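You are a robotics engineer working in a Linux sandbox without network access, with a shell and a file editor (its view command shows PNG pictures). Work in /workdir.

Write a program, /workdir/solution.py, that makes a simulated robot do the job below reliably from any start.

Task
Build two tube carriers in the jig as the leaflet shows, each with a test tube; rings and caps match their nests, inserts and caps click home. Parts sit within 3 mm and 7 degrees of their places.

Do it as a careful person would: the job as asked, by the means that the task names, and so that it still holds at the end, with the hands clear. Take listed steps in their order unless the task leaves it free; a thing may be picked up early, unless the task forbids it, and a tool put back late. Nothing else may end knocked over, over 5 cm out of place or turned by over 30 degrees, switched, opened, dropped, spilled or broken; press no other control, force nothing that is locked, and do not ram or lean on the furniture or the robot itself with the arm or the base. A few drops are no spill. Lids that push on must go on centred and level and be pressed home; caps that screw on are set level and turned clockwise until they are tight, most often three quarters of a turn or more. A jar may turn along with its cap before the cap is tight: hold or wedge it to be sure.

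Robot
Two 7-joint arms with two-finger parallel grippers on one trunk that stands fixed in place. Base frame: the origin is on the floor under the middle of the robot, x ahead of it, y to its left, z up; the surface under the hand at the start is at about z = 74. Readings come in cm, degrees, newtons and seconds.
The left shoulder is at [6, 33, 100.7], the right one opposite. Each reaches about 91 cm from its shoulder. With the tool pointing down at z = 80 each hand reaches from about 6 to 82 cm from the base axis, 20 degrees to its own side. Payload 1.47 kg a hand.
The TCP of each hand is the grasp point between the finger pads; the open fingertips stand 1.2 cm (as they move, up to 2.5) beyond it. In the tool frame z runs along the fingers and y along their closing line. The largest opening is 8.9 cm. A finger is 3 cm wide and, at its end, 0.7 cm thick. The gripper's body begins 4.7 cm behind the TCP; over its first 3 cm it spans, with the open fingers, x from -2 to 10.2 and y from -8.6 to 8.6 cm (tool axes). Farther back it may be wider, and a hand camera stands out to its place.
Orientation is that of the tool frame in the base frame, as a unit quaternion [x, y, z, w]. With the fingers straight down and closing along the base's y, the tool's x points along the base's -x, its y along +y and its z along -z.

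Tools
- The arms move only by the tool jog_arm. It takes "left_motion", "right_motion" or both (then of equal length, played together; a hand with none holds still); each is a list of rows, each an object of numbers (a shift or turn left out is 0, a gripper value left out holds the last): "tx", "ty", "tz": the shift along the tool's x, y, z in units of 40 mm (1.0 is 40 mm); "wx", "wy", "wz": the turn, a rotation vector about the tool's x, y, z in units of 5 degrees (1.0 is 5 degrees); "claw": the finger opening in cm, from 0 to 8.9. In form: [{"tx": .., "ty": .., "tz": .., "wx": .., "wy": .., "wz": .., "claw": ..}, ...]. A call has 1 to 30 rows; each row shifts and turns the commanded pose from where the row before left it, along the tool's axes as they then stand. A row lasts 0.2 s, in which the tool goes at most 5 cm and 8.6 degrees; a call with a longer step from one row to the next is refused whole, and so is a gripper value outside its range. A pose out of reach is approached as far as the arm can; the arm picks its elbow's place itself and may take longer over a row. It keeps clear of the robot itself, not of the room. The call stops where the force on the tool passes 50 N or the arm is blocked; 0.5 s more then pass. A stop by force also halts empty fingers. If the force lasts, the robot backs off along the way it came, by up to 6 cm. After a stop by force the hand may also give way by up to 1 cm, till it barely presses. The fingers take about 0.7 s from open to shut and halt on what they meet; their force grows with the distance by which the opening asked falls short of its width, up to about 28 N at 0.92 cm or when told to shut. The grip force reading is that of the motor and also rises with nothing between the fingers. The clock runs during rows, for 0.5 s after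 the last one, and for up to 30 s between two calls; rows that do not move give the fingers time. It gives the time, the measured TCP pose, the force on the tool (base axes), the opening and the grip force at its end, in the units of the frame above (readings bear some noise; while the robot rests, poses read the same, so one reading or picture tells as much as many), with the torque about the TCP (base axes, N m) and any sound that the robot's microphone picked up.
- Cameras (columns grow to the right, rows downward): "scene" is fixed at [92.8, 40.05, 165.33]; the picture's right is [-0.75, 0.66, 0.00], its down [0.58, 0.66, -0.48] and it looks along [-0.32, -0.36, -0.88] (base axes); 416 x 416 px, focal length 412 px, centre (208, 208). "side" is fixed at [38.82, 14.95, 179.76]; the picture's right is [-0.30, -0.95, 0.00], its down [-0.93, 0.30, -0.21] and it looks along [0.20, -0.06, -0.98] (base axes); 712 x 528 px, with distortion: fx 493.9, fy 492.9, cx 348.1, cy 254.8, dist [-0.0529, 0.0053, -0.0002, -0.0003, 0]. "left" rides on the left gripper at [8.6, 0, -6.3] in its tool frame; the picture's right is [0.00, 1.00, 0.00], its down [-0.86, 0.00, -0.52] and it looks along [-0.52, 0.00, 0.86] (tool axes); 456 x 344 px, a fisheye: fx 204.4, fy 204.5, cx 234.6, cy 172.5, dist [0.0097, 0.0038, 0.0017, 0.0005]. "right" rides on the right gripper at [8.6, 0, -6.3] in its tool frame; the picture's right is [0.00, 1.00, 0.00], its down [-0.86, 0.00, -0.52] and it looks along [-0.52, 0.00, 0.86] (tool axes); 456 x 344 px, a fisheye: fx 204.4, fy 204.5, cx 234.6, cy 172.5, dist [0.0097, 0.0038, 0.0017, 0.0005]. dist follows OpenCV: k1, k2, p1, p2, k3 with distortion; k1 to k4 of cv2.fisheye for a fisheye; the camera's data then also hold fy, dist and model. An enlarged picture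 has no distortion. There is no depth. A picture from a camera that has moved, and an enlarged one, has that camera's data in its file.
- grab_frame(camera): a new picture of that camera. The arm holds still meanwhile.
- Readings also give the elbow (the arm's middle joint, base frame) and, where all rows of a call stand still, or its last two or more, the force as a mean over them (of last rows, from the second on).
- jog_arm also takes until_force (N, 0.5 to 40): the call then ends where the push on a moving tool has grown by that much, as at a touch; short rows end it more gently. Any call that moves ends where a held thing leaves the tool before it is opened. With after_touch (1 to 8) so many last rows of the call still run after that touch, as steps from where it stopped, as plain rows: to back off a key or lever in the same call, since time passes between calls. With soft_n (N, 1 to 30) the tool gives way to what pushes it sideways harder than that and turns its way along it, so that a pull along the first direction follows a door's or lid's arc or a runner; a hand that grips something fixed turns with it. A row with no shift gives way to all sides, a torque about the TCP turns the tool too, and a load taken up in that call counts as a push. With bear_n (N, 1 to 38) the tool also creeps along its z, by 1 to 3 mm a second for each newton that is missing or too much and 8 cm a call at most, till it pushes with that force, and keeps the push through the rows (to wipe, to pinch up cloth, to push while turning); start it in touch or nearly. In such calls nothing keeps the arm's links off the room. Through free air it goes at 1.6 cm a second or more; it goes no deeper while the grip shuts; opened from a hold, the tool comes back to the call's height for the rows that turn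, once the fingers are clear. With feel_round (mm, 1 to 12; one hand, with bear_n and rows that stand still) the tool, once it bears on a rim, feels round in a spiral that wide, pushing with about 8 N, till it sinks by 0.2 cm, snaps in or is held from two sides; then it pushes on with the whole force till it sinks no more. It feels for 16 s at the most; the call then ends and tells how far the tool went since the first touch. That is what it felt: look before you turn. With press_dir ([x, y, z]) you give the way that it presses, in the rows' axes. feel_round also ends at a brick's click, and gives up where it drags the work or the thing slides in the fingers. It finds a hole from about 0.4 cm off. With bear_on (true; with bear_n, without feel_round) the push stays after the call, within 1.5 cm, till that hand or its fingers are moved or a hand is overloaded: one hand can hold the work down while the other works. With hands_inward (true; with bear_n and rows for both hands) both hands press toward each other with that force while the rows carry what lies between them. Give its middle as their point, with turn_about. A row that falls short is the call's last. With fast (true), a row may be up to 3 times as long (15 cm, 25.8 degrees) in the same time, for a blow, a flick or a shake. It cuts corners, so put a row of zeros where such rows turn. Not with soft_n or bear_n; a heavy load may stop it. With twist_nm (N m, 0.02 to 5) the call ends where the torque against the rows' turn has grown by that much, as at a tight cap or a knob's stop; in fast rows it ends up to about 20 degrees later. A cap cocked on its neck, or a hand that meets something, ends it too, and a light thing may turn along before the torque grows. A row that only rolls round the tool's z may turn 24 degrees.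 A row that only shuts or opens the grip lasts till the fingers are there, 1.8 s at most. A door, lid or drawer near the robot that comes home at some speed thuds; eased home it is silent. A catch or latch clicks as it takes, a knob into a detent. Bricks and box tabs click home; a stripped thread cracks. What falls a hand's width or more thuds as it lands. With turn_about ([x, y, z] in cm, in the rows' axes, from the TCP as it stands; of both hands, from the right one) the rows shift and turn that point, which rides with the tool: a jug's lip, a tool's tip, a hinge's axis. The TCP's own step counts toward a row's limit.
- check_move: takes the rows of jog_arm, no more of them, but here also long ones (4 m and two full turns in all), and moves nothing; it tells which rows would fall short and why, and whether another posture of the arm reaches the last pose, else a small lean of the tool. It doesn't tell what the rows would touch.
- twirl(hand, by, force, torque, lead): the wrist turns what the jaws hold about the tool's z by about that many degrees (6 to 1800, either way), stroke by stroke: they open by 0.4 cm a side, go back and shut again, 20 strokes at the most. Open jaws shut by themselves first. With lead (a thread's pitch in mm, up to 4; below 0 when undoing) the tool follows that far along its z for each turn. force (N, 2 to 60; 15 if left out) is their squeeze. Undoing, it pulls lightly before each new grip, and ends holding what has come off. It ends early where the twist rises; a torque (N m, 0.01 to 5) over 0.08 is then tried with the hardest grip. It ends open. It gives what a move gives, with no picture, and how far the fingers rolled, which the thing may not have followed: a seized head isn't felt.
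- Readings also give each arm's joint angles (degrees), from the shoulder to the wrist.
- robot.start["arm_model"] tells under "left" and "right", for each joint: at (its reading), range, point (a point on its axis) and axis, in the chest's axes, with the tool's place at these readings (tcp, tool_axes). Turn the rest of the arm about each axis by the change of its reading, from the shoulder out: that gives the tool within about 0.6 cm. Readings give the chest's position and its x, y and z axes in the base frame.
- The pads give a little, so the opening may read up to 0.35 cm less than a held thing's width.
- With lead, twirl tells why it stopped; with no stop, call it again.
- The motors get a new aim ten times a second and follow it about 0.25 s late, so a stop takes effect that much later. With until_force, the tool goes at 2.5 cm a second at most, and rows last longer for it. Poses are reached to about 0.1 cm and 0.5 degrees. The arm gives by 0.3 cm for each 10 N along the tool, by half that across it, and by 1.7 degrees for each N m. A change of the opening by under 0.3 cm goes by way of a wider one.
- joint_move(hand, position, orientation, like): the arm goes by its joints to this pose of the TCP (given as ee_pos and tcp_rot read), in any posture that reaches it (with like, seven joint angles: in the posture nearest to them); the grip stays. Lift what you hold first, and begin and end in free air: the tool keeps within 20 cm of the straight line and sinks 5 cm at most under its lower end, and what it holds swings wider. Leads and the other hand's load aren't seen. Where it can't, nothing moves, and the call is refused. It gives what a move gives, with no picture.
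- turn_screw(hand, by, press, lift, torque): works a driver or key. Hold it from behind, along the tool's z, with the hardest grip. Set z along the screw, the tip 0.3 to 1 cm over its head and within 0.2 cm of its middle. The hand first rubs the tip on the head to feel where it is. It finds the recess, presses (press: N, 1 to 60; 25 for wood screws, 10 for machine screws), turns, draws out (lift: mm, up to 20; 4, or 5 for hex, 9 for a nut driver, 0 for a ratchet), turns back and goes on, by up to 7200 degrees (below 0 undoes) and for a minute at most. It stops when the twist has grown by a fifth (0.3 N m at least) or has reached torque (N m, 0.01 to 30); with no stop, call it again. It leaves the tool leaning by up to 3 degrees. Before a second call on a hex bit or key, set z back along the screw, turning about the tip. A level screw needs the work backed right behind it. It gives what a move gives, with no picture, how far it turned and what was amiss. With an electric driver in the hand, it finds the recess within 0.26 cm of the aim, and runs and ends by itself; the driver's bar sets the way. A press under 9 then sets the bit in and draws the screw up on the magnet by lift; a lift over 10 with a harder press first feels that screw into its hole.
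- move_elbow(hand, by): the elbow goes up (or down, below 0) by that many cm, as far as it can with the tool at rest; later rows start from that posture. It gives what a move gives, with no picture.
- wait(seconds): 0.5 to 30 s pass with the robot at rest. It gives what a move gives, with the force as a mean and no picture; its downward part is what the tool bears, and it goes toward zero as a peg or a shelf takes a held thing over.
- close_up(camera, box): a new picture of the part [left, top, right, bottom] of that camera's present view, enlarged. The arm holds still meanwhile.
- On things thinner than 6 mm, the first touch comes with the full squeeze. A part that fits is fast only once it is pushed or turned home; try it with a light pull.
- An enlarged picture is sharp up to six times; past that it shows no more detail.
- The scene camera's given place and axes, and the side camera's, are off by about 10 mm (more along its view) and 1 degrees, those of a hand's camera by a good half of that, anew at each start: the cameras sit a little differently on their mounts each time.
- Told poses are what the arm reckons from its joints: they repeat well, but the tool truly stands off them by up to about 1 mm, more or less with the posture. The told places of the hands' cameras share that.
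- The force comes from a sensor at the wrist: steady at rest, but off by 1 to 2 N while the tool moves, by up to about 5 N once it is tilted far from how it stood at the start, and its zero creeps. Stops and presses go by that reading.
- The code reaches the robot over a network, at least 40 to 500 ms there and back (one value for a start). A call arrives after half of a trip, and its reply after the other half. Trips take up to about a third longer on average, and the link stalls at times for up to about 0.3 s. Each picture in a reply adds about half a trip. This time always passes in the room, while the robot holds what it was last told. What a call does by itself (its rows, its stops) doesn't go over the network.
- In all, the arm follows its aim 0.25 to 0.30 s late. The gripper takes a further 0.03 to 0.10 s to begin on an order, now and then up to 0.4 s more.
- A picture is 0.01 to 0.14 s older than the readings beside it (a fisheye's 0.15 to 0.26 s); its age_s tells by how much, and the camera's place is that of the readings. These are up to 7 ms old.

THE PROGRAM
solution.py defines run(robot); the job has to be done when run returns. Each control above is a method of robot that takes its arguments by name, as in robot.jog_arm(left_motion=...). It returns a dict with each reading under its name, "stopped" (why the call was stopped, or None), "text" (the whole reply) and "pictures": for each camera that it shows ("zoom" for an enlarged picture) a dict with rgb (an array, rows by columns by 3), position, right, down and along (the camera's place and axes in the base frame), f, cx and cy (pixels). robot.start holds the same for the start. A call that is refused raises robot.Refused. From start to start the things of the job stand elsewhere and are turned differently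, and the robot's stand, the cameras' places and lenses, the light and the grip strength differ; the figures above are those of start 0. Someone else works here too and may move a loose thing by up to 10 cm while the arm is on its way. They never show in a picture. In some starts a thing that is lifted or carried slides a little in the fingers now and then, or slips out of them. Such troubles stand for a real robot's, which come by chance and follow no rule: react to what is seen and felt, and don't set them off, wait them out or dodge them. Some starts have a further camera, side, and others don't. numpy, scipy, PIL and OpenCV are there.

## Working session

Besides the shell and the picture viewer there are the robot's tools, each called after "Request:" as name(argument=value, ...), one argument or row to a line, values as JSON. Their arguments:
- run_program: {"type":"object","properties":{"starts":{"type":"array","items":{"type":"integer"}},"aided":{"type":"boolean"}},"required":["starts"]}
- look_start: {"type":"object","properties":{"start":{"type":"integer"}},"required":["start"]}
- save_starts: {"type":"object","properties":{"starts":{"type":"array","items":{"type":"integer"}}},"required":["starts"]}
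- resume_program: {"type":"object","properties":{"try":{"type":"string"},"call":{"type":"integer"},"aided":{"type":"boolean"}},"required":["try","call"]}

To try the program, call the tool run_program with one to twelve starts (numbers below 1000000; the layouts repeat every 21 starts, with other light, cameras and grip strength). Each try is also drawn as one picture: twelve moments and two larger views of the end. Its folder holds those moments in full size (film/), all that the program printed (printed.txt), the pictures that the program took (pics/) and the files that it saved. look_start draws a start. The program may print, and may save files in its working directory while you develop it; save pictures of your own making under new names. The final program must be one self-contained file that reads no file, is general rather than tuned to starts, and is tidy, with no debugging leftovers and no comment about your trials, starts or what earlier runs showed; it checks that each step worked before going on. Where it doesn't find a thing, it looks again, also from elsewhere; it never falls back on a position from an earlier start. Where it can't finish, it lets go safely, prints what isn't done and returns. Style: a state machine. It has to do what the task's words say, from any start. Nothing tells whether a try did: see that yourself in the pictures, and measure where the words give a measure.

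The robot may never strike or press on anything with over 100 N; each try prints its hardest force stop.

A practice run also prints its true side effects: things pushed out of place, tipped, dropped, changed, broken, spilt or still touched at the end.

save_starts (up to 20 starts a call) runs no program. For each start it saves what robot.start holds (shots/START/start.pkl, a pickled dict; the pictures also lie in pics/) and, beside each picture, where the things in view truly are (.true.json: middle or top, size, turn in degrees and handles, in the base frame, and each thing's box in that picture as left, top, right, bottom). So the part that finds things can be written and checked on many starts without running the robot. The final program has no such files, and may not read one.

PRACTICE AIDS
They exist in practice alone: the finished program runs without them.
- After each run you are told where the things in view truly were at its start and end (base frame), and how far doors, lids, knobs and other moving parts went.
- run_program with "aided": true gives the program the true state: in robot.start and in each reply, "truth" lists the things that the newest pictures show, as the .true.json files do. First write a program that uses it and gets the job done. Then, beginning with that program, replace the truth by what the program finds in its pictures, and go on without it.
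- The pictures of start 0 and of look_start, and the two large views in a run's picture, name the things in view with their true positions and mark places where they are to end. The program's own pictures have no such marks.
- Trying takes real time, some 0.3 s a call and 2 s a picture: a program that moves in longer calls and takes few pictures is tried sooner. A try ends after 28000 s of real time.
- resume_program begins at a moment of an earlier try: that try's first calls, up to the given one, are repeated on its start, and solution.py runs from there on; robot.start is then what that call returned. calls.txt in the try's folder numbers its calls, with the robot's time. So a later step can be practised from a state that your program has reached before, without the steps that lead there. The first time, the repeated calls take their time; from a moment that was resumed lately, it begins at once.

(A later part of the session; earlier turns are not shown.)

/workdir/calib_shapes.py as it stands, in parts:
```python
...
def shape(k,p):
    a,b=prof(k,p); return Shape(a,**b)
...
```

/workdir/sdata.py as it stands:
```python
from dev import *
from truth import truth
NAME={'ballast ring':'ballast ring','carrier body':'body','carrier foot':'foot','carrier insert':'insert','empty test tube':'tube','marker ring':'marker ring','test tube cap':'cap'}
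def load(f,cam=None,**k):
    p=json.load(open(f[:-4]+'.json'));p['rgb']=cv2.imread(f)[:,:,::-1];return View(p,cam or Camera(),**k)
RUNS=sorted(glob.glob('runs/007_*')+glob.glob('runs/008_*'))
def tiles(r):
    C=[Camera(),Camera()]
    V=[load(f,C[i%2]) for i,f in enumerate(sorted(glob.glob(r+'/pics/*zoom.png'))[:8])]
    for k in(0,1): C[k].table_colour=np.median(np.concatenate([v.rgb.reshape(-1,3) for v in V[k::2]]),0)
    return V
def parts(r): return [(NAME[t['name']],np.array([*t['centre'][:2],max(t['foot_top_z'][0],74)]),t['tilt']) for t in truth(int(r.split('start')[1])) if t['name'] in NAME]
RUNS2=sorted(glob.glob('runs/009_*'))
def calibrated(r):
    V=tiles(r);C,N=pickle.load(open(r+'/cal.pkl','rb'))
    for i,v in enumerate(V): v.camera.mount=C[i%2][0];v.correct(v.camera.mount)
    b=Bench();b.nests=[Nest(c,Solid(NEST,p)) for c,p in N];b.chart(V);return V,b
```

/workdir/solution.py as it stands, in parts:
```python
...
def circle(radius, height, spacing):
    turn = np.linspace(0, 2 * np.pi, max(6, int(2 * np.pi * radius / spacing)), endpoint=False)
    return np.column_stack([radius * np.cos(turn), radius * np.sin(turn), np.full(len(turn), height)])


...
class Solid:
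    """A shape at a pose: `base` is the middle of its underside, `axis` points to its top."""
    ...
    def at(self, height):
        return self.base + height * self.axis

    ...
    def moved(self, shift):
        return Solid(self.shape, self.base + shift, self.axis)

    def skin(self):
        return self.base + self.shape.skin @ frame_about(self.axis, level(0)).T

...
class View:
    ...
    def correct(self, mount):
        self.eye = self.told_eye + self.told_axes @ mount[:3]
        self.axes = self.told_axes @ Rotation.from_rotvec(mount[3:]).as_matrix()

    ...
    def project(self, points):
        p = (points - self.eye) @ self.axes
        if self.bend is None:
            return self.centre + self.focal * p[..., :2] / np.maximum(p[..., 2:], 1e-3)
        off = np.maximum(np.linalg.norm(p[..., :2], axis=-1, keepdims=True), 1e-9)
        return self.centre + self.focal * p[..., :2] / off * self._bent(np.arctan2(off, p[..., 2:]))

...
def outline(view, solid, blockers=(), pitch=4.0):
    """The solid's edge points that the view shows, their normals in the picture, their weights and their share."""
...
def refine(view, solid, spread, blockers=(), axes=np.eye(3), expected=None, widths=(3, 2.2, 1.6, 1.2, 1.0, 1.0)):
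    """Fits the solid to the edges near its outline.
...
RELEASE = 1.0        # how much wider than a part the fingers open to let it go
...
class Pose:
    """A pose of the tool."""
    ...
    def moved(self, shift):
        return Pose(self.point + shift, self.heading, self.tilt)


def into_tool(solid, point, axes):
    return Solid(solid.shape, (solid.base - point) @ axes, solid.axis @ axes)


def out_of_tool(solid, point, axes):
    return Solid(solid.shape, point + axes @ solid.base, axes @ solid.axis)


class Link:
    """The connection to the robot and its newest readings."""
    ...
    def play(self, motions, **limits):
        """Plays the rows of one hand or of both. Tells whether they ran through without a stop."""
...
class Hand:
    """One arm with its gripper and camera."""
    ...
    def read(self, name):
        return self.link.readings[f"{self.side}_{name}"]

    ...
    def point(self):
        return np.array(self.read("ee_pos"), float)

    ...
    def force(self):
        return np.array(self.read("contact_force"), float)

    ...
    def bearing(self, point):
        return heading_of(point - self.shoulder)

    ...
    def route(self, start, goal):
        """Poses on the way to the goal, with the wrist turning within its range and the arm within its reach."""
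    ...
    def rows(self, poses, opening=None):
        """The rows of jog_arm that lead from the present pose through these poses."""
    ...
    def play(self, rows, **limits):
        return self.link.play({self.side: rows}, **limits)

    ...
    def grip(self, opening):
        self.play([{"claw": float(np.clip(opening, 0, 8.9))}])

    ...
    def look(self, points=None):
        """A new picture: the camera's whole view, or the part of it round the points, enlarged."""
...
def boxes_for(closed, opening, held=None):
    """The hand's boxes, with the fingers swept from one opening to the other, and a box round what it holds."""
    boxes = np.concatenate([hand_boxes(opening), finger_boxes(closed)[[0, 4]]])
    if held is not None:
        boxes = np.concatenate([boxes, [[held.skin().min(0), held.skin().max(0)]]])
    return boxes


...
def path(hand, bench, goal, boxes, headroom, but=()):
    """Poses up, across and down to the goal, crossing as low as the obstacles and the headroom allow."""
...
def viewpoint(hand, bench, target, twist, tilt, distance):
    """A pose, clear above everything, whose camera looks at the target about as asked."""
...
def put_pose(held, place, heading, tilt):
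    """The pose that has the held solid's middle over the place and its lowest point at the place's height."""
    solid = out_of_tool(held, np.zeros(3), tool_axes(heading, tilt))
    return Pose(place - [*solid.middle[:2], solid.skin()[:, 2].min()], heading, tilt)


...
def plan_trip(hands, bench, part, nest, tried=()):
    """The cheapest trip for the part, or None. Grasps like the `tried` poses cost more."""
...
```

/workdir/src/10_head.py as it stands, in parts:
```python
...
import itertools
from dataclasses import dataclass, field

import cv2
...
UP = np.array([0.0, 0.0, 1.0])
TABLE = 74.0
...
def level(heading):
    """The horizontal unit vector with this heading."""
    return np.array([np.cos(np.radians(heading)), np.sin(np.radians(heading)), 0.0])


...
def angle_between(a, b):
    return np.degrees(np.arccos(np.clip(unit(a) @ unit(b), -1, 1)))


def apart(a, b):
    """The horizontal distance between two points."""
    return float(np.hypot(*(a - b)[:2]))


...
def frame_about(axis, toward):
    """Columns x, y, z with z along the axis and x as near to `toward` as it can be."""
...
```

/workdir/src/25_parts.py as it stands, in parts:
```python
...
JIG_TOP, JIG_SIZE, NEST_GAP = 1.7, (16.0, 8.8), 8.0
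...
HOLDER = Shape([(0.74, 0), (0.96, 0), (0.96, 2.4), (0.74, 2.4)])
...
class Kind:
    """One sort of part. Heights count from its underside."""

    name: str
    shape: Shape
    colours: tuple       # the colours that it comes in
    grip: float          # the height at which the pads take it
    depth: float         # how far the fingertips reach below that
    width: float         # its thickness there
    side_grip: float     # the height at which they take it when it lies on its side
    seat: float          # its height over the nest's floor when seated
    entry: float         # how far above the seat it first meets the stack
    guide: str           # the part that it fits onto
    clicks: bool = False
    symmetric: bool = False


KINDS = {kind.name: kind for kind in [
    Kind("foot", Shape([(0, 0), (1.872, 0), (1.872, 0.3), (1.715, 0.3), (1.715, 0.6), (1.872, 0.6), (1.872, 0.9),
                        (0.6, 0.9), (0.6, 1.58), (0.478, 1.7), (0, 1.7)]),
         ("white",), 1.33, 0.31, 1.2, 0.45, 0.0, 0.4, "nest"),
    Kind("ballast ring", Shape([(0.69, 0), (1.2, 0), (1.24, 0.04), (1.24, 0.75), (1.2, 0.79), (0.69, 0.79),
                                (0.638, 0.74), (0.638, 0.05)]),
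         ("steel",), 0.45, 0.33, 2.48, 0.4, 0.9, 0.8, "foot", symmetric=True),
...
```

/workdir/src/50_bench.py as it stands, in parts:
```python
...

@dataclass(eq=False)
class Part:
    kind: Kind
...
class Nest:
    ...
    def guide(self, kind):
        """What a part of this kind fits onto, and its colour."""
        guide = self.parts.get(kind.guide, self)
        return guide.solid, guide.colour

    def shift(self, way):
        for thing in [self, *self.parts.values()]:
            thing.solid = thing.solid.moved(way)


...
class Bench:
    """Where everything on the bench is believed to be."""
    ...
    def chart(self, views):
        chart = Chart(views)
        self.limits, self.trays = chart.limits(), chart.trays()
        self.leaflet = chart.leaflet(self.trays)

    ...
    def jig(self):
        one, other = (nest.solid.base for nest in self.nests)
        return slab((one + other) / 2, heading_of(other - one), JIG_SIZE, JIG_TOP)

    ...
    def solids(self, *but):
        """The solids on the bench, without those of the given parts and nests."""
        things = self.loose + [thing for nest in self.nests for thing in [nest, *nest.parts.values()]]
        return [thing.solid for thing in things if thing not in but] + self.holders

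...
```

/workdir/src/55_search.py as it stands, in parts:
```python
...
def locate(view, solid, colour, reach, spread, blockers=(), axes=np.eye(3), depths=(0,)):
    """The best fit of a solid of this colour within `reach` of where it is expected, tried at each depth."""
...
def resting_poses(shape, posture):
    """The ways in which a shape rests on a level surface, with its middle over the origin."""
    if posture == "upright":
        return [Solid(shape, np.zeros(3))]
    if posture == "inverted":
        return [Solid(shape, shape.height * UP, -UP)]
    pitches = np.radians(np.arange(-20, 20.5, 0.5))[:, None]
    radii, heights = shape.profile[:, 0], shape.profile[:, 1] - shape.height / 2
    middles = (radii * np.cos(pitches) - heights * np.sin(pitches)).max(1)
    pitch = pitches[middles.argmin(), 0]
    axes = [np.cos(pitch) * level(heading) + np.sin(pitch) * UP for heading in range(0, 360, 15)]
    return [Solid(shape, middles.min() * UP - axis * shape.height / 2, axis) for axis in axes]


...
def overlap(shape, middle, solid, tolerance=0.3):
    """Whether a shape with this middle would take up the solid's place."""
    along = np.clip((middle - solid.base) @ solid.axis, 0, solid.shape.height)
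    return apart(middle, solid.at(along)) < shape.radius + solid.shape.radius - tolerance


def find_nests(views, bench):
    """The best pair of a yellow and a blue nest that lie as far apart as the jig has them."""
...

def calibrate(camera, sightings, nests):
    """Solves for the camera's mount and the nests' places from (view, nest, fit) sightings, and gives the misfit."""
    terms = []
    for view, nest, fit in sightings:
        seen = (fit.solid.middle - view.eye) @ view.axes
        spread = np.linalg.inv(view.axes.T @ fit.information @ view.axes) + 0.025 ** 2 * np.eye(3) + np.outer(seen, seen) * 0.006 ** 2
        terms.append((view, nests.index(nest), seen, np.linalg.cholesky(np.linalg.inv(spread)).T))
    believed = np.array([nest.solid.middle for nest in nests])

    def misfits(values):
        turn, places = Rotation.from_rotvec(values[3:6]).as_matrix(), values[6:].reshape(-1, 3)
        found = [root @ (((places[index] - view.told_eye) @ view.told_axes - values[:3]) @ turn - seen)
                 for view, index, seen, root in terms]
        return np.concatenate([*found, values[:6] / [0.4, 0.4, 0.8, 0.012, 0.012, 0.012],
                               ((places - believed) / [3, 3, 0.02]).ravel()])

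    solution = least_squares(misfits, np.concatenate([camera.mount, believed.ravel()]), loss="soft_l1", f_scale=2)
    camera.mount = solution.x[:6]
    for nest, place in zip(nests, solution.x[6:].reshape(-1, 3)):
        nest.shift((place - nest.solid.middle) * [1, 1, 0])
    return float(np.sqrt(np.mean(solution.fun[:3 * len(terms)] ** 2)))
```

```bash
cd /workdir && cat > src/70_builder.py <<'E'
# ---------------------------------------------------------------- the job

SURE, LIKELY, POSSIBLE = 0.56, 0.45, 0.28         # qualities of fits
POSTURES = ("upright", "lying", "inverted")
SEARCH_ORDER = ("insert", "marker ring", "cap", "body", "foot", "ballast ring", "tube")
# Survey stops: the cameras' x, the left one's y, the right one's y, and the stretch of x that they picture.
TILES = ((38, 42, -14, 30, 64), (58, 42, -14, 59, 94), (58, 14, -42, 59, 94), (38, 14, -42, 30, 64))
# Views of the jig that calibrate a camera: the wrist's twist, the tool's tilt and the distance.
CALIBRATION_VIEWS = ((0, -20, 28), (-75, 0, 21), (0, -31, 20), (75, 0, 21))
HOVER = 4.0


class State(Enum):
    SURVEY = auto()       # picture the whole bench
    CALIBRATE = auto()    # measure the hand cameras' mounts against the nests
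    SEARCH = auto()       # find the parts that are not accounted for
    CHOOSE = auto()       # pick the next step of the leaflet and plan its trip
    INSPECT = auto()      # look at the part from just above
    GRASP = auto()
    CARRY = auto()
    ALIGN = auto()        # measure the held part against what it fits onto
    SEAT = auto()
    SET_DOWN = auto()     # put the part on the table, to take it in a better way
    CHECK = auto()        # see that the released part sits in its place
    LOOK_ROUND = auto()   # picture the place where a part went missing
    FINISH = auto()
    DONE = auto()


class Builder:
    """The state machine. Each state is the method of its name, which returns the next state."""

    def __init__(self, robot):
        self.link, self.bench = Link(robot), Bench()
        self.hands = [Hand(self.link, "left"), Hand(self.link, "right")]
        self.hand = self.hands[0]
        self.views, self.calibrated, self.surveys = [], False, 0
        self.kind = self.nest = self.part = self.plan = self.held = self.lost_at = None
        self.attempts, self.tried, self.misses, self.trouble = Counter(), [], [], None

    def run(self):
        state = State.SURVEY
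        while state is not State.DONE:
            try:
                state = getattr(self, state.name.lower())()
            except self.link.robot.Refused as refusal:
                state = State.DONE if state is State.FINISH else self.give_up(f"the robot refused a call: {refusal}")

    def give_up(self, trouble):
        self.trouble = trouble
        return State.FINISH

    # ------------------------------------------------------------ moving about

    def travel(self, goal, opening=None):
        """Takes the working hand to the goal: high over everything when it is empty, low when it holds a part."""
        hand = self.hand
        boxes = boxes_for(hand.opening, max(hand.opening, opening or 0), self.held)
        near = apart(hand.point, goal.point) < 5
        headroom = 1.8 if self.held or near else 9.0
        return hand.play(hand.rows(path(hand, self.bench, goal, boxes, headroom), opening))

    def park(self):
        spot = np.array([30.0, 43.0 * self.hand.sign, TABLE + 26])
        if np.linalg.norm(self.hand.point - spot) > 8:
            self.travel(Pose(spot, self.hand.bearing(spot) + 180, -10))

    def work_with(self, hand):
        """Makes this the working hand, with the other one out of its way."""
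        self.hand = self.hands[hand is self.hands[0]]
        self.park()
        self.hand = hand

    def look_at(self, place, radius, twist=0, tilt=-12, distance=21):
        """A picture round the place from above, or None if no hand gets there."""
        for hand in [self.hand] if self.held else sorted(self.hands, key=lambda h: apart(h.shoulder, place) - 8 * (h is self.hand)):
            pose = viewpoint(hand, self.bench, place, twist, tilt, distance)
            if pose:
                self.work_with(hand)
                self.travel(pose, None if self.held else 8.9)
                return hand.look(np.vstack([circle(radius, 0, 1.0) + place, place + 5 * UP]))
        return None

    def look_close(self, *solids, margin=0.9):
        points = np.vstack([solid.skin() for solid in solids])
        return self.hand.look(np.vstack([points + margin * way for way in (*np.eye(3)[:2], *-np.eye(3)[:2])]))

    # ------------------------------------------------------------ finding things

    def survey(self):
        if self.surveys >= 4:
            return self.give_up("the jig was not found" if not self.bench.nests else "a part was not found")
        offset = np.array([0, (0, 4, -4, 2)[self.surveys], self.surveys])
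        self.surveys += 1
        if self.calibrated:
            self.park()
        self.views = []
        for x, *ys, near, far in TILES:
            goals = [Pose(np.array([x - 4.1, y, TABLE + 27]) + offset, 180, -31) for y in ys]
            self.link.play({hand.side: hand.rows(hand.route(hand.pose, goal), 8.9) for hand, goal in zip(self.hands, goals)})
            for hand, goal in zip(self.hands, goals):
                corners = itertools.product(np.linspace(near, far, 3), goal.point[1] + np.array([-18, 0, 18]), [TABLE])
                self.views.append(hand.look(list(corners)))
        if self.calibrated:
            return State.SEARCH
        for hand in self.hands:
            pixels = [view.rgb.reshape(-1, 3) for view in self.views if view.camera is hand.camera]
            hand.camera.table_colour = np.median(np.vstack(pixels), axis=0)
        self.bench.nests = []
        self.bench.chart(self.views)
        self.bench.nests = find_nests(self.views, self.bench)
        return State.CALIBRATE if self.bench.nests else State.SURVEY

    def calibrate(self):
        nests = self.bench.nests
        for hand in self.hands:
            self.work_with(hand)
            sightings = []
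            for twist, tilt, distance in CALIBRATION_VIEWS:
                pose = viewpoint(hand, self.bench, self.bench.jig.origin + JIG_TOP * UP, twist, tilt, distance)
                if pose and self.travel(pose):
                    reach, depths = (1.2, (-0.4, 0, 0.4)) if sightings else (3.0, np.arange(-2.4, 2.5, 0.6))
                    view = self.look_close(*(nest.solid for nest in nests), margin=reach)
                    fits = [locate(view, nest.solid, nest.colour, reach, [0.5, 0.5, 0.8, 1, 1, 0], depths=depths) for nest in nests]
                    sightings += [(view, nest, fit) for nest, fit in zip(nests, fits) if fit.quality > SURE]
                    misfit = fit_mount(hand.camera, sightings, nests)
            if len(sightings) < 5 or misfit > 2.5:
                return State.SURVEY
        for view in self.views:
            view.correct(view.camera.mount)
        self.bench.chart(self.views)
        self.calibrated, self.surveys = True, 1
        return State.SEARCH

    def missing(self):
        """The kinds and colours of the parts that are not accounted for."""
        parts = self.bench.loose + [part for nest in self.bench.nests for part in nest.parts.values()]
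        wanted = Counter((name, KINDS[name].colour_for(nest.colour)) for name in SEARCH_ORDER for nest in self.bench.nests)
        return wanted - Counter((part.kind.name, part.colour) for part in parts)

    def search(self):
        bench, doubts = self.bench, []
        for name, colour in self.missing():
            if name == "ballast ring" and not bench.holders:
                self.find_holders()
            for fit in search(self.views, bench, KINDS[name].shape, colour, known=bench.solids()):
                if fit.quality > SURE:
                    self.adopt(name, colour, fit.solid)
                elif fit.quality > POSSIBLE:
                    doubts.append((fit, name, colour))
        self.resolve(doubts)
        self.resolve([(fit, name, colour) for name, colour in self.missing() for posture in KINDS[name].postures[1:]
                      for fit in search(self.views, bench, KINDS[name].shape, colour, posture, known=bench.solids())
                      if fit.quality > POSSIBLE])
        return State.SURVEY if self.missing() and self.surveys < 2 else State.CHOOSE

    def find_holders(self):
        for fit in search(self.views, self.bench, HOLDER, "black", known=self.bench.solids()):
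            if fit.quality > 0.35 and not any(overlap(HOLDER, fit.solid.middle, solid) for solid in self.bench.holders):
                self.bench.holders.append(fit.solid)

    def adopt(self, name, colour, solid):
        if self.missing()[name, colour] and not any(overlap(solid.shape, solid.middle, other) for other in self.bench.solids()):
            self.bench.loose.append(Part(KINDS[name], colour, solid))

    def resolve(self, doubts):
        """Takes a closer look at the best doubtful fits, as long as such parts are missing."""
        looks = Counter()
        for fit, name, colour in sorted(doubts, key=lambda doubt: -doubt[0].quality):
            taken = any(overlap(fit.solid.shape, fit.solid.middle, solid) for solid in self.bench.solids())
            if self.missing()[name, colour] and looks[name, colour] < 3 and not taken:
                looks[name, colour] += 1
                view = self.look_at(fit.solid.middle, 4.5, twist=40 * (-1) ** self.surveys)
                solid = view and self.identify(view, KINDS[name], colour)
                if solid:
                    self.adopt(name, colour, solid)

    def identify(self, view, kind, colour, *but):
        """The part of this kind that a close picture shows in any posture, or None."""
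        fits = []
        for posture in kind.postures:
            if not fits or fits[0].quality < SURE:
                fits += search([view], self.bench, kind.shape, colour, posture, known=self.bench.solids(*but))
                fits.sort(key=lambda fit: -fit.quality)
        return fits[0].solid if fits and fits[0].quality > LIKELY else None

    def lose(self, place):
        """Gives up the belief about where the part is."""
        if self.part in self.bench.loose:
            self.bench.loose.remove(self.part)
        self.held, self.lost_at, self.surveys = None, np.array([*place[:2], TABLE]), 0
        return State.LOOK_ROUND

    def look_round(self):
        views = [self.look_at(self.lost_at, 15, twist, -28, 29) for twist in (0, 70)]
        self.views = [view for view in views if view]
        return State.SEARCH

    # ------------------------------------------------------------ fetching a part

    def steps_left(self):
        return [(kind, nest) for kind in KINDS.values() for nest in self.bench.nests if kind.name not in nest.parts]

    def choose(self):
        steps = self.steps_left()
        if not steps:
            return State.FINISH
        if steps[0] != (self.kind, self.nest):
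            (self.kind, self.nest), self.tried = steps[0], []
        self.attempts[self.kind.name, self.nest.colour] += 1
        if self.attempts[self.kind.name, self.nest.colour] > 14:
            return self.give_up(f"the {self.kind.name} could not be put in")
        parts = [part for part in self.bench.loose if part.kind is self.kind and part.colour == self.kind.colour_for(self.nest.colour)]
        if not parts:
            return State.SURVEY
        plans = [plan for part in parts if (plan := plan_trip(self.hands, self.bench, part, self.nest, self.tried))]
        if not plans:
            return self.give_up(f"no hand can take the {parts[0]}")
        self.plan = min(plans, key=lambda plan: plan.cost)
        self.part = self.plan.part
        return State.INSPECT

    def inspect(self):
        plan, part, expected = self.plan, self.part, self.part.solid
        self.work_with(plan.hand)
        if not self.travel(plan.grasp.moved(HOVER * UP), plan.opening):
            return State.CHOOSE
        view = self.look_close(expected, margin=1.3)
        turn = 0 if abs(expected.axis[2]) > 0.9 else 8
        fit = locate(view, expected, part.colour, 1.1, [0.3, 0.3, 0.02, 0, 0, turn], self.bench.blockers(expected.middle, part))
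        solid = fit.solid if fit.quality > SURE else self.identify(view, part.kind, part.colour, part)
        if solid is None:
            return self.lose(expected.middle)
        part.solid = solid
        if apart(solid.middle, expected.middle) > 0.8 or angle_between(solid.axis, expected.axis) > 4:
            return State.CHOOSE
        plan.grasp = plan.grasp.moved((solid.middle - expected.middle) * [1, 1, 0])
        return State.GRASP

    def grasp(self):
        hand, plan = self.hand, self.plan
        way = plan.grasp.point - hand.point
        hand.shift(way + 2.6 * UP)
        hand.shift(plan.grasp.point - hand.point, step=0.5, until_force=6)
        if hand.point[2] < plan.grasp.point[2] + 0.25:
            hand.grip(0)
            if -0.45 < hand.opening - plan.width < 0.3:
                held = into_tool(self.part.solid, hand.point, hand.axes)
                self.held = held.moved(held.middle * [0, -1, 0])
                self.bench.loose.remove(self.part)
                self.misses = []
                return State.CARRY
            hand.grip(plan.opening)
        self.tried.append(plan.grasp)
        hand.shift(HOVER * UP)
        return State.CHOOSE

    def holding(self):
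        return self.hand.opening > self.plan.width - 0.6

    def carry(self):
        lift = self.kind.entry + 1.3 if self.plan.to_nest else 1.5
        goal = put_pose(self.held, self.plan.place, self.plan.put.heading, self.plan.put.tilt).moved(lift * UP)
        for _ in range(3):
            arrived = self.travel(goal)
            if not self.holding():
                return self.lose(self.hand.point)
            if arrived:
                return State.ALIGN if self.plan.to_nest else State.SET_DOWN
        return self.give_up(f"the way with the {self.part} is blocked")

    def set_down(self):
        hand, solid = self.hand, self.in_hand()
        hand.shift((self.plan.place[2] - solid.skin()[:, 2].min() - 0.6) * UP, step=0.2, until_force=3)
        self.part.solid = self.in_hand()
        self.part.solid = self.part.solid.moved((self.plan.place[2] - self.part.solid.skin()[:, 2].min()) * UP)
        self.let_go()
        self.bench.loose.append(self.part)
        return State.CHOOSE

    def in_hand(self):
        return out_of_tool(self.held, self.hand.point, self.hand.axes)

    def let_go(self):
        self.hand.grip(self.plan.width + RELEASE)
        self.held = None
        self.hand.shift(HOVER * UP)

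    # ------------------------------------------------------------ putting it in

    def align(self):
        hand, kind, expected = self.hand, self.kind, self.in_hand()
        guide = self.nest.guide(kind)
        view = self.look_close(expected, guide.solid)
        held = refine(view, expected, [0.1, 0.04, 0.03, 0.5, 2, 0.5], axes=hand.axes, widths=(5, 3.5, 2.5, 1.6, 1.2, 1.0))
        self.held = into_tool(held.solid, hand.point, hand.axes)
        blockers = [held.solid] + self.bench.blockers(guide.solid.middle, guide)
        lean = 1.5 if kind.guide == "tube" else 0.2
        target = locate(view, guide.solid, guide.colour, 0.7, [0.2, 0.2, 0.02, lean, lean, 0], blockers)
        self.aim = target.solid.at((self.nest.seat(kind).base[2] + kind.entry - target.solid.base[2]))
        return State.SEAT

    def seat(self):
        hand, kind = self.hand, self.kind
        seat = self.nest.seat(kind).base
        hand.shift(self.aim + 0.35 * UP - self.in_hand().base)
        hand.shift((self.aim - self.in_hand().base) * [1, 1, 0] - 0.1 * UP)
        hand.shift((seat[2] - 0.5 - self.in_hand().base[2]) * UP, step=0.2, until_force=7)
        if self.in_hand().base[2] - seat[2] > 0.6 * kind.entry:
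            hand.play([{}] * 3, bear_n=10, feel_round=3, press_dir=[float(v) for v in -UP @ hand.axes])
            hand.shift((seat[2] - 0.5 - self.in_hand().base[2]) * UP, step=0.2, until_force=5)
        if kind.clicks:
            hand.shift(-1.6 * UP, step=0.1, until_force=25)
        self.part.solid = self.nest.seat(kind)
        self.let_go()
        return State.CHECK

    def check(self):
        seat = self.part.solid
        view = self.look_close(seat)
        fit = locate(view, seat, self.part.colour, 0.6, [0.2, 0.2, 0.3, 2, 2, 0], self.bench.blockers(seat.middle))
        self.nest.parts[self.kind.name] = self.part
        return State.CHOOSE

    def finish(self):
        for hand in self.hands:
            self.hand = hand
            self.park()
        return State.DONE


def run(robot):
    Builder(robot).run()
E
python3 - <<'E'
p='src/10_head.py';s=open(p).read()
s=s.replace('from dataclasses import dataclass, field\n','from collections import Counter\nfrom dataclasses import dataclass, field\nfrom enum import Enum, auto\n')
open(p,'w').write(s)
p='src/55_search.py';s=open(p).read()
s=s.replace('def calibrate(camera','def fit_mount(camera')
open(p,'w').write(s)
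p='src/50_bench.py';s=open(p).read()
s=s.replace('''        """What a part of this kind fits onto, and its colour."""
        guide = self.parts.get(kind.guide, self)
        return guide.solid, guide.colour''','''        """What a part of this kind fits onto: a part or the nest itself."""
        return self.parts.get(kind.guide, self)''')
open(p,'w').write(s)
p='src/25_parts.py';s=open(p).read()
s=s.replace('@dataclass\nclass Kind','@dataclass(eq=False)\nclass Kind').replace('''    symmetric: bool = False
''','''    symmetric: bool = False

    @property
    def postures(self):
        return ("upright", "lying") if self.symmetric or self.shape.round_end else ("upright", "lying", "inverted")

    def colour_for(self, nest_colour):
        return nest_colour if nest_colour in self.colours else self.colours[0]
''')
open(p,'w').write(s)
p='src/70_builder.py';s=open(p).read()
s=s.replace('POSTURES = ("upright", "lying", "inverted")\n','')
open(p,'w').write(s)
E
cat > tail.py <<'E'


# ---- dev logging
import pickle, time, re
_LOG=open('log.txt','w');_B=[None];_N=[0];_FITS=[]
def _log(*a): _LOG.write(' '.join(str(x) for x in a)+'\n');_LOG.flush()
def _r(v,n=2): return str(np.round(np.asarray(v,float),n).tolist()).replace(' ','')
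def _wrap_state(name):
    f=getattr(Builder,name)
    def g(self):
        _B[0]=self;_FITS.clear();t0=time.process_time();r=f(self);x=''
        if name=='choose' and r is State.INSPECT:
            p=self.plan;x=f'{p.part} {self.nest.colour} {p.hand.side} cost {p.cost:.1f} at {_r(p.part.solid.base,1)} ax {_r(p.part.solid.axis,1)} tw {p.hand.twist(p.grasp):.0f} tilt {p.grasp.tilt} op {p.opening-p.width:.1f} put tw {p.hand.twist(p.put):.0f} tilt {p.put.tilt:.0f} nest {p.to_nest}'
        if name=='calibrate': x=' '.join(_r(h.camera.mount[:3])+_r(np.degrees(h.camera.mount[3:])) for h in self.hands)+' '.join(_r(n.solid.base) for n in self.bench.nests)
        if name=='search': x=f'missing {dict(self.missing())} holders {len(self.bench.holders)}'
        if name in('inspect','align','check') and _FITS:
            x=' | '.join(f'q{f_.quality:.2f} v{f_.in_view:.1f} d{_r((f_.solid.base-s.base)@frame_about(UP,level(self.hand.pose.heading)))} a{angle_between(f_.solid.axis,s.axis):.1f}' for v,s,f_ in _FITS[:4])
            v=_FITS[0][0];im=((v.rgb[:,:,::-1]/255.)**.8*255).astype(np.uint8).copy()
            for v_,s,f_ in _FITS[:4]:
                if v_ is v:
                    for q in v.project(outline(v,f_.solid,(),6)[0]): cv2.circle(im,tuple(int(c) for c in np.round(q*16)),12,(0,255,0),-1,cv2.LINE_AA,4)
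            _N[0]+=1;cv2.imwrite(f'o{_N[0]:03d}_{name}_{self.kind.name[:4]}.jpg',im);x=f'o{_N[0]:03d} '+x
        _log(f'{name.upper()}>{r.name} t{self.link.readings["t"]:.0f} cpu{time.process_time()-t0:.0f}',x,self.trouble or '')
        return r
    setattr(Builder,name,g)
for _s in State:
    if _s is not State.DONE:_wrap_state(_s.name.lower())
_depth=[0]
def _wrap_fit(name):
    f=globals()[name]
    def g(view,solid,*a,**k):
        _depth[0]+=1
        try:r=f(view,solid,*a,**k)
        finally:_depth[0]-=1
        if not _depth[0]:_FITS.append((view,solid,r))
        return r
    globals()[name]=g
def _wrap_quiet(name):
    f=globals()[name]
    def g(*a,**k):
        _depth[0]+=1
        try:r=f(*a,**k)
        finally:_depth[0]-=1
        if not _depth[0] and _B[0].calibrated and len(_B[0].attempts):_log('   search',a[4] if len(a)>4 else '',[(round(x.quality,2),_r(x.solid.middle,1),_r(x.solid.axis,1)) for x in r[:3]])
        return r
    globals()[name]=g
_wrap_fit('locate');_wrap_fit('refine');_wrap_quiet('search')
_play=Link.play
def _p(self,motions,**lim):
    ok=_play(self,motions,**lim);r=self.readings;b=_B[0]
    extra={k:v for k,v in r.items() if k not in('pictures','text','t','stopped') and not k.startswith(('left','right','chest'))}
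    if lim or not ok or extra or (len(motions)==1 and 'claw' in list(motions.values())[0][0] and len(list(motions.values())[0])==1):
        h=b.hand;x=''
        if b.held is not None and b.plan.to_nest:
            x='rel '+_r((b.in_hand().base-b.nest.seat(b.kind).base)@frame_about(UP,level(h.pose.heading)))
        elif b.plan: x='err '+_r(h.point-b.plan.grasp.point)
        _log('    ',{k:v for k,v in lim.items() if k!='press_dir'},x,'F',_r(h.force@frame_about(UP,level(h.pose.heading)),1),'w',h.opening,str(r['stopped'] or '')[:150],extra or '')
    if 'feel_round' in lim: _log('     text',[l for l in r['text'].split('\n') if not re.match('left|right|chest|t:',l)])
    return ok
Link.play=_p
E
cat > mk.sh <<'E'
#!/bin/bash
cd /workdir; cat src/*.py tail.py > solution.py; python3 -m pyflakes solution.py 2>/dev/null | head; python3 -c "import ast;ast.parse(open('solution.py').read())"
E
chmod +x mk.sh; ./mk.sh
cat > t.py <<'E'
from sdata import *
st=pickle.load(open('shots/0/start.pkl','rb'))
class Rb: start=st
link=Link(Rb);H=[Hand(link,'left'),Hand(link,'right')]
V,b=calibrated(RUNS2[3])
for k,p,_ in parts(RUNS2[3]): b.loose.append(Part(KINDS[k],KINDS[k].colours[0],Solid(KINDS[k].shape,p)))
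for k in KINDS.values():
  for n,part in zip(b.nests,[p for p in b.loose if p.kind is k]):
    t0=time.time();p=plan_trip(H,b,part,n)
    print(part,part.solid.base[:2],p and (p.hand.side,round(p.cost,1),round(p.hand.twist(p.grasp)),p.grasp.tilt,round(p.hand.twist(p.put)),p.to_nest),round(time.time()-t0,1))
    b.loose.remove(part);part.solid=n.seat(k);n.parts[k.name]=part
E
python3 t.py
```

```text
white foot [46.8  7. ] ('left', np.float64(0.9), 0, 0, 0, True) 1.2
white foot [63.4 21. ] ('left', np.float64(0.9), 0, 0, 0, True) 0.5
steel ballast ring [48.5 32. ] ('left', np.float64(0.8), 0, 0, 0, True) 0.6
steel ballast ring [52.  42.3] ('left', np.float64(0.8), 0, 0, 0, True) 0.4
white body [83.5 39.5] ('left', np.float64(1.6), 0, -16, 0, True) 0.1
white body [88.9 27.4] ('left', np.float64(3.2), 0, -32, 0, True) 0.2
yellow marker ring [ 74.9 -33.3] ('right', np.float64(0.9), 0, 0, 0, True) 0.4
yellow marker ring [ 81.4 -37. ] ('right', np.float64(2.2), 0, -16, 10, True) 0.2
red insert [ 47.9 -37.1] ('right', np.float64(0.0), 0, 0, 0, True) 0.1
red insert [ 69.3 -11.7] ('right', np.float64(0.7), 0, 0, 0, True) 0.3
white tube [46.1 -2.5] ('left', np.float64(0.0), 0, 0, 0, True) 0.2
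white tube [ 48.3 -23.9] ('left', np.float64(0.0), 0, 0, 0, True) 0.2
yellow cap [ 44.  -25.5] ('left', np.float64(0.0), 0, 0, 0, True) 0.1
yellow cap [ 59.7 -26. ] ('right', np.float64(0.8), 0, -8, 0, True) 0.2
```

Request:
run_program(
  starts=[3,8],
)

```text
start 3: the program ran to its end; ended at 1281 s after 305 calls; force stops 0; side effects: none; picture: runs/010_start3/film.png
truly, at the start (base frame, cm): carrier jig middle [57.5, 2.0, 75.0], turned -90.0 degrees; carrier foot middle [63.9, 24.2, 75.3], turned -151.0 degrees; ballast ring middle [65.3, 50.6, 74.4], turned -63.0 degrees; carrier body middle [44.1, 29.5, 75.8], turned -48.0 degrees; marker ring middle [47.0, -6.7, 74.5], turned -20.0 degrees; empty test tube middle [44.1, 6.0, 77.8], turned -25.0 degrees; carrier foot middle [50.9, 23.3, 75.3], turned 91.0 degrees; ballast ring middle [72.7, 29.0, 74.4], turned 35.0 degrees; carrier body middle [67.1, 9.2, 75.8], turned 15.0 degrees; marker ring middle [37.5, 11.9, 74.5], turned -151.0 degrees; empty test tube middle [65.0, -9.4, 77.8], turned -126.0 degrees; carrier insert middle [59.7, -25.2, 76.2], turned -166.0 degrees; test tube cap middle [42.1, 0.3, 74.8], turned -152.0 degrees; carrier insert middle [68.6, -22.5, 75.8], turned 172.0 degrees; test tube cap middle [46.4, -24.3, 74.8], turned 36.0 degrees; ring and tube tray middle [57.5, -20.5, 75.4], turned -90.0 degrees
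truly, at the end (base frame, cm): carrier jig middle [57.5, 2.0, 75.0], turned -90.0 degrees; carrier foot middle [57.7, 6.0, 76.5], turned 180.0 degrees; ballast ring middle [57.8, 6.0, 77.0], turned -106.0 degrees; carrier body middle [44.1, 29.5, 75.8], turned -48.0 degrees; marker ring middle [47.0, -6.7, 74.5], turned -20.0 degrees; empty test tube middle [44.1, 6.0, 77.8], turned -25.0 degrees; carrier foot middle [57.7, -2.0, 76.5], turned 61.0 degrees; ballast ring middle [72.7, 29.0, 74.4], turned 35.0 degrees; carrier body middle [67.1, 9.2, 75.8], turned 15.0 degrees; marker ring middle [37.5, 11.9, 74.5], turned -151.0 degrees; empty test tube middle [65.0, -9.4, 77.8], turned -126.0 degrees; carrier insert middle [59.7, -25.2, 76.2], turned -166.0 degrees; test tube cap middle [42.1, 0.3, 74.8], turned -152.0 degrees; carrier insert middle [68.6, -22.5, 75.8], turned 172.0 degrees; test tube cap middle [46.4, -24.3, 74.8], turned 36.0 degrees; carrier parts tray middle [57.5, 24.5, 74.5], turned -90.0 degrees

start 8: the program ran to its end; ended at 402 s after 145 calls; force stops 0; side effects: none; picture: runs/010_start8/film.png
truly, at the start (base frame, cm): carrier jig middle [64.5, -0.6, 75.0], turned 40.0 degrees; carrier foot middle [63.4, 21.0, 75.3], turned -65.0 degrees; ballast ring middle [48.5, 32.0, 74.4], turned -168.0 degrees; carrier body middle [88.9, 27.4, 75.8], turned 61.0 degrees; marker ring middle [81.4, -37.0, 74.5], turned 105.0 degrees; empty test tube middle [46.1, -2.5, 77.8], turned -166.0 degrees; carrier foot middle [46.8, 7.0, 74.9], turned 91.0 degrees; ballast ring middle [52.0, 42.3, 74.4], turned -155.0 degrees; carrier body middle [83.5, 39.5, 75.8], turned -12.0 degrees; marker ring middle [74.9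, -33.3, 74.5], turned -124.0 degrees; empty test tube middle [48.3, -23.9, 77.8], turned -87.0 degrees; carrier insert middle [47.9, -37.1, 75.8], turned -50.0 degrees; test tube cap middle [59.7, -26.0, 75.2], turned 31.0 degrees; carrier insert middle [69.3, -11.7, 75.8], turned -107.0 degrees; test tube cap middle [44.0, -25.5, 74.8], turned 122.0 degrees; carrier parts tray middle [62.5, 19.5, 74.5], turned -90.0 degrees
truly, at the end (base frame, cm): carrier jig middle [64.5, -0.6, 75.0], turned 40.0 degrees; carrier foot middle [67.4, 2.1, 76.5], turned -79.0 degrees; ballast ring middle [61.3, -3.0, 77.0], turned 162.0 degrees; carrier body middle [95.3, 31.0, 75.8], turned 60.0 degrees; marker ring middle [81.4, -37.0, 74.5], turned 105.0 degrees; empty test tube middle [46.1, -2.5, 77.8], turned -166.0 degrees; carrier foot middle [61.3, -3.0, 76.5], turned 79.0 degrees; ballast ring middle [67.4, 2.1, 77.0], turned 168.0 degrees; carrier body middle [61.3, -3.0, 78.4], turned -42.0 degrees; marker ring middle [74.9, -33.3, 74.5], turned -124.0 degrees; empty test tube middle [48.3, -23.9, 77.8], turned -87.0 degrees; carrier insert middle [47.9, -37.1, 75.8], turned -50.0 degrees; test tube cap middle [59.7, -26.0, 75.2], turned 31.0 degrees; carrier insert middle [69.3, -11.7, 75.8], turned -107.0 degrees; test tube cap middle [44.0, -25.5, 74.8], turned 122.0 degrees; ring and tube tray middle [62.5, -25.5, 75.4], turned -90.0 degrees
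```

```bash
cd /workdir; sed -i 's/np.float64//g' runs/010_*/log.txt; head -62 runs/010_start3/log.txt | cut -c1-210; echo; tail -22 runs/010_start8/log.txt | cut -c1-210
```

```text
SURVEY>CALIBRATE t15 cpu13  
CALIBRATE>SEARCH t85 cpu32 [-0.15,0.62,-1.33][0.18,0.45,-0.25] [0.42,-0.55,0.46][-0.31,0.45,-0.51][57.64,6.16,75.7] [57.77,-1.85,75.7] 
SEARCH>SURVEY t274 cpu279 missing {('ballast ring', 'steel'): 1, ('tube', 'white'): 1} holders 4 
SURVEY>SEARCH t296 cpu0  
     {}  F [-0.4,0.3,-0.3] w 8.88  
SEARCH>CHOOSE t444 cpu224 missing {('ballast ring', 'steel'): 1, ('tube', 'white'): 1} holders 4 
CHOOSE>INSPECT t444 cpu2 white foot yellow left cost 1.2 at [64.0,24.2,74.4] ax [0.0,-0.0,1.0] tw 10 tilt 0 op 1.5 put tw 0 tilt -0 nest True 
   search upright [(0.44, '[63.8,24.2,75.3]', '[-0.0,0.0,1.0]')]
   search lying [(0.22, '[64.3,24.2,76.2]', '[-0.9,0.2,-0.3]')]
   search inverted [(0.37, '[64.0,24.2,75.2]', '[-0.0,-0.0,-1.0]')]
INSPECT>LOOK_ROUND t458 cpu5 o001 q0.49 v1.0 d[0.13,0.01,0.01] a0.0 
LOOK_ROUND>SEARCH t469 cpu0  
   search  [(0.75, '[63.9,24.2,75.3]', '[0.0,0.0,1.0]'), (0.75, '[63.9,24.2,75.3]', '[0.0,0.0,1.0]'), (0.0, '[60.4,9.5,76.6]', '[0.0,0.0,1.0]')]
   search  [(0.26, '[65.9,33.8,74.8]', '[-0.0,-0.0,1.0]'), (0.26, '[60.6,9.0,74.4]', '[0.0,-0.0,1.0]'), (0.25, '[60.8,9.9,76.1]', '[0.0,0.0,1.0]')]
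   search  [(0.29, '[52.2,25.8,78.2]', '[-0.0,0.0,1.0]'), (0.26, '[73.3,22.3,77.8]', '[0.0,0.0,1.0]'), (0.25, '[52.3,21.1,78.1]', '[-0.0,0.0,1.0]')]
   search upright []
   search lying [(0.35, '[49.3,24.9,75.0]', '[0.0,1.0,0.0]'), (0.33, '[49.3,27.3,75.0]', '[-0.0,1.0,0.0]'), (0.32, '[49.3,26.3,75.0]', '[-0.0,1.0,0.0]')]
   search lying [(0.48, '[49.6,27.5,75.6]', '[1.0,0.0,-0.0]'), (0.47, '[49.4,26.5,75.6]', '[-1.0,0.3,-0.0]'), (0.46, '[49.1,20.1,75.6]', '[-0.1,1.0,-0.0]')]
   search lying [(0.39, '[49.4,26.1,75.0]', '[-0.0,1.0,0.0]'), (0.34, '[49.4,27.1,75.0]', '[-0.0,1.0,-0.0]'), (0.32, '[73.3,20.1,74.6]', '[0.0,1.0,-0.0]')]
   search upright []
   search lying [(0.31, '[49.4,28.4,75.6]', '[1.0,-0.0,-0.0]'), (0.31, '[49.4,28.4,75.6]', '[1.0,-0.0,-0.0]'), (0.26, '[49.8,26.3,75.6]', '[1.0,-0.0,-0.0]')]
     {} err [-14.75,2.22,9.5] F [-0.0,-0.2,-0.5] w 8.88  
   search upright []
   search lying [(0.33, '[49.9,26.3,75.6]', '[1.0,0.3,-0.0]'), (0.33, '[49.4,26.3,75.6]', '[1.0,0.0,-0.0]'), (0.24, '[49.7,28.3,75.6]', '[1.0,-0.0,0.0]')]
   search upright []
   search lying []
   search upright [(0.0, '[46.1,28.8,77.8]', '[0.0,0.0,1.0]')]
   search lying [(0.33, '[49.6,27.3,75.0]', '[-0.0,1.0,-0.0]'), (0.33, '[49.6,25.4,75.0]', '[-0.0,1.0,-0.0]'), (0.13, '[49.3,28.3,75.0]', '[-0.0,1.0,-0.0]')]
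     {} err [-14.75,2.63,8.92] F [0.6,0.1,-0.6] w 8.88  
   search upright []
   search lying [(0.35, '[49.5,25.4,75.0]', '[-0.0,1.0,-0.0]'), (0.27, '[49.3,27.3,75.0]', '[-0.0,1.0,0.0]'), (0.19, '[49.3,27.7,75.0]', '[-0.0,1.0,-0.0]')]
   search upright []
   search lying []
SEARCH>SURVEY t550 cpu87 missing {('ballast ring', 'steel'): 1, ('tube', 'white'): 1} holders 4 
SURVEY>SEARCH t569 cpu0  
   search  [(0.49, '[49.1,28.2,74.8]', '[-0.0,-0.0,1.0]'), (0.2, '[56.0,-5.4,76.1]', '[-0.0,0.0,1.0]'), (0.19, '[54.0,3.8,76.1]', '[-0.0,-0.0,1.0]')]
   search  [(0.42, '[60.5,5.4,79.5]', '[-0.0,-0.0,1.0]'), (0.36, '[60.6,3.2,79.4]', '[-0.0,-0.0,1.0]'), (0.33, '[62.7,-9.5,77.8]', '[-0.0,0.0,1.0]')]
   search upright []
   search lying [(0.28, '[49.5,27.9,75.6]', '[1.0,-0.0,0.0]'), (0.16, '[50.7,26.4,75.6]', '[1.0,0.0,0.0]'), (0.13, '[46.8,26.8,75.2]', '[0.0,1.0,0.0]')]
   search upright [(0.23, '[61.3,2.5,79.5]', '[-0.0,0.0,1.0]'), (0.21, '[61.3,3.1,79.5]', '[0.0,0.0,1.0]')]
   search lying [(0.35, '[60.9,2.6,76.3]', '[0.0,1.0,0.0]'), (0.31, '[57.8,9.0,76.3]', '[1.0,0.0,-0.0]'), (0.31, '[57.8,9.0,76.3]', '[1.0,0.0,-0.0]')]
   search upright [(0.23, '[61.2,0.2,79.4]', '[-0.0,-0.0,1.0]'), (0.21, '[61.2,1.4,79.5]', '[-0.0,-0.0,1.0]'), (0.19, '[61.3,4.7,79.4]', '[-0.0,0.0,1.0]')]
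   search lying [(0.31, '[60.8,0.1,76.3]', '[0.0,1.0,-0.0]'), (0.3, '[60.8,2.4,76.3]', '[0.0,1.0,-0.0]'), (0.27, '[60.8,4.1,76.3]', '[-0.0,1.0,0.0]')]
   search upright [(0.2, '[61.4,-5.8,77.7]', '[0.0,-0.0,1.0]'), (0.1, '[60.3,-5.0,77.7]', '[0.0,-0.0,1.0]')]
   search lying [(0.0, '[57.6,-5.3,76.3]', '[1.0,0.0,0.0]')]
   search lying [(0.56, '[60.4,1.8,76.9]', '[1.0,-0.0,0.0]'), (0.54, '[60.6,4.1,76.9]', '[1.0,0.1,0.0]'), (0.52, '[60.5,2.9,76.9]', '[1.0,0.0,0.0]')]
   search lying [(0.54, '[49.0,25.5,75.0]', '[0.0,1.0,-0.0]'), (0.54, '[54.6,1.3,74.6]', '[-0.0,1.0,0.0]'), (0.53, '[49.2,-17.5,75.0]', '[-0.0,1.0,-0.0]')]
   search upright [(0.0, '[54.7,-0.4,76.1]', '[0.0,0.0,1.0]')]
   search lying [(0.27, '[60.5,2.6,76.9]', '[-0.0,1.0,0.0]'), (0.21, '[61.2,-1.5,76.9]', '[1.0,0.2,0.0]'), (0.19, '[61.1,4.9,76.9]', '[1.0,0.0,0.0]')]
   search upright []
   search lying [(0.31, '[49.5,25.8,75.0]', '[-0.0,1.0,0.0]'), (0.0, '[49.4,20.8,75.0]', '[1.0,0.0,0.0]'), (0.0, '[50.4,20.8,75.0]', '[1.0,0.0,0.0]')]
   search upright []
   search lying [(0.24, '[54.5,0.8,76.3]', '[0.0,1.0,-0.0]'), (0.23, '[54.5,0.8,76.3]', '[-0.0,1.0,-0.0]'), (0.15, '[54.5,1.9,76.3]', '[-0.0,1.0,-0.0]')]
   search upright []
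   search lying [(0.4, '[61.1,0.7,76.9]', '[1.0,0.0,-0.0]'), (0.4, '[61.1,3.3,76.9]', '[1.0,-0.0,0.0]'), (0.3, '[61.2,4.7,76.9]', '[1.0,-0.0,-0.0]')]
   search upright []
   search lying [(0.35, '[49.4,-19.1,75.0]', '[-0.0,1.0,0.0]'), (0.29, '[49.5,-21.2,75.0]', '[-0.0,1.0,-0.0]'), (0.29, '[49.4,-17.8,75.0]', '[-0.0,1.0,0.0]')]
   search upright [(0.0, '[54.8,-0.4,76.1]', '[0.0,0.0,1.0]')]
   search lying [(0.23, '[60.6,1.9,76.9]', '[-0.0,1.0,-0.0]'), (0.23, '[60.6,2.6,76.9]', '[-0.0,1.0,-0.0]'), (0.16, '[61.1,5.6,76.9]', '[1.0,0.0,-0.0]')]
SEARCH>SURVEY t714 cpu225 missing {('ballast ring', 'steel'): 1, ('tube', 'white'): 1} holders 4 
SURVEY>SEARCH t739 cpu0  
   search  [(0.49, '[49.1,28.3,74.8]', '[0.0,0.0,1.0]'), (0.25, '[55.7,-5.2,76.1]', '[-0.0,-0.0,1.0]'), (0.18, '[55.9,9.3,76.1]', '[-0.0,0.0,1.0]')]

     text ['the left tool went since the first touch: [-0.08, -0.09, -0.55]', 'stopped in row 3 (left hand): it sank and bears again, or is held from two sides; the commanded pose is now the measured one']
     {'until_force': 5} rel [-0.76,-0.14,0.21] F [0.4,0.3,0.9] w 3.19 stopped in row 4 (left hand): the force on the tool changed by as much as was asked; the commanded pose now lies on the row's line, as far a
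     {} rel [-0.75,-0.17,0.17] F [-0.1,-0.2,-0.1] w 4.2  
SEAT>CHECK t374 cpu0  
CHECK>CHOOSE t374 cpu1 o020 q0.72 v1.0 d[0.1,0.07,0.07] a0.4 
CHOOSE>INSPECT t374 cpu0 white body blue left cost 3.2 at [88.9,27.3,74.0] ax [-0.0,0.0,1.0] tw 0 tilt -32 op 1.5 put tw -0 tilt -32 nest True 
INSPECT>GRASP t380 cpu0 o021 q0.67 v1.0 d[-0.03,-0.1,0.04] a0.0 
     {'until_force': 6} err [-0.01,0.08,-0.07] F [0.2,-0.1,-0.2] w 4.71  
     {} err [0.0,0.05,-0.04] F [0.1,0.0,0.2] w 0.0  
     {} err [0.0,0.06,-0.04] F [-0.1,-0.1,0.1] w 4.71  
GRASP>CHOOSE t387 cpu0  
CHOOSE>INSPECT t387 cpu0 white body blue left cost 4.7 at [89.0,27.4,74.0] ax [-0.0,0.0,1.0] tw 0 tilt -32 op 1.5 put tw -0 tilt -32 nest True 
     {} err [-0.01,-0.02,4.05] F [0.3,-0.3,-0.1] w 4.71  
   search upright []
   search lying []
   search inverted []
INSPECT>LOOK_ROUND t388 cpu0 o022 q0.00 v0.0 d[0.0,0.0,0.0] a0.0 
LOOK_ROUND>SEARCH t394 cpu0  
   search  [(0.74, '[95.3,30.8,75.8]', '[-0.0,-0.0,1.0]'), (0.74, '[95.3,30.8,75.8]', '[-0.0,0.0,1.0]'), (0.0, '[81.2,11.6,75.8]', '[0.0,0.0,1.0]')]
SEARCH>CHOOSE t394 cpu3 missing {} holders 2 
CHOOSE>FINISH t394 cpu0  no hand can take the white body
FINISH>DONE t401 cpu0  no hand can take the white body
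```

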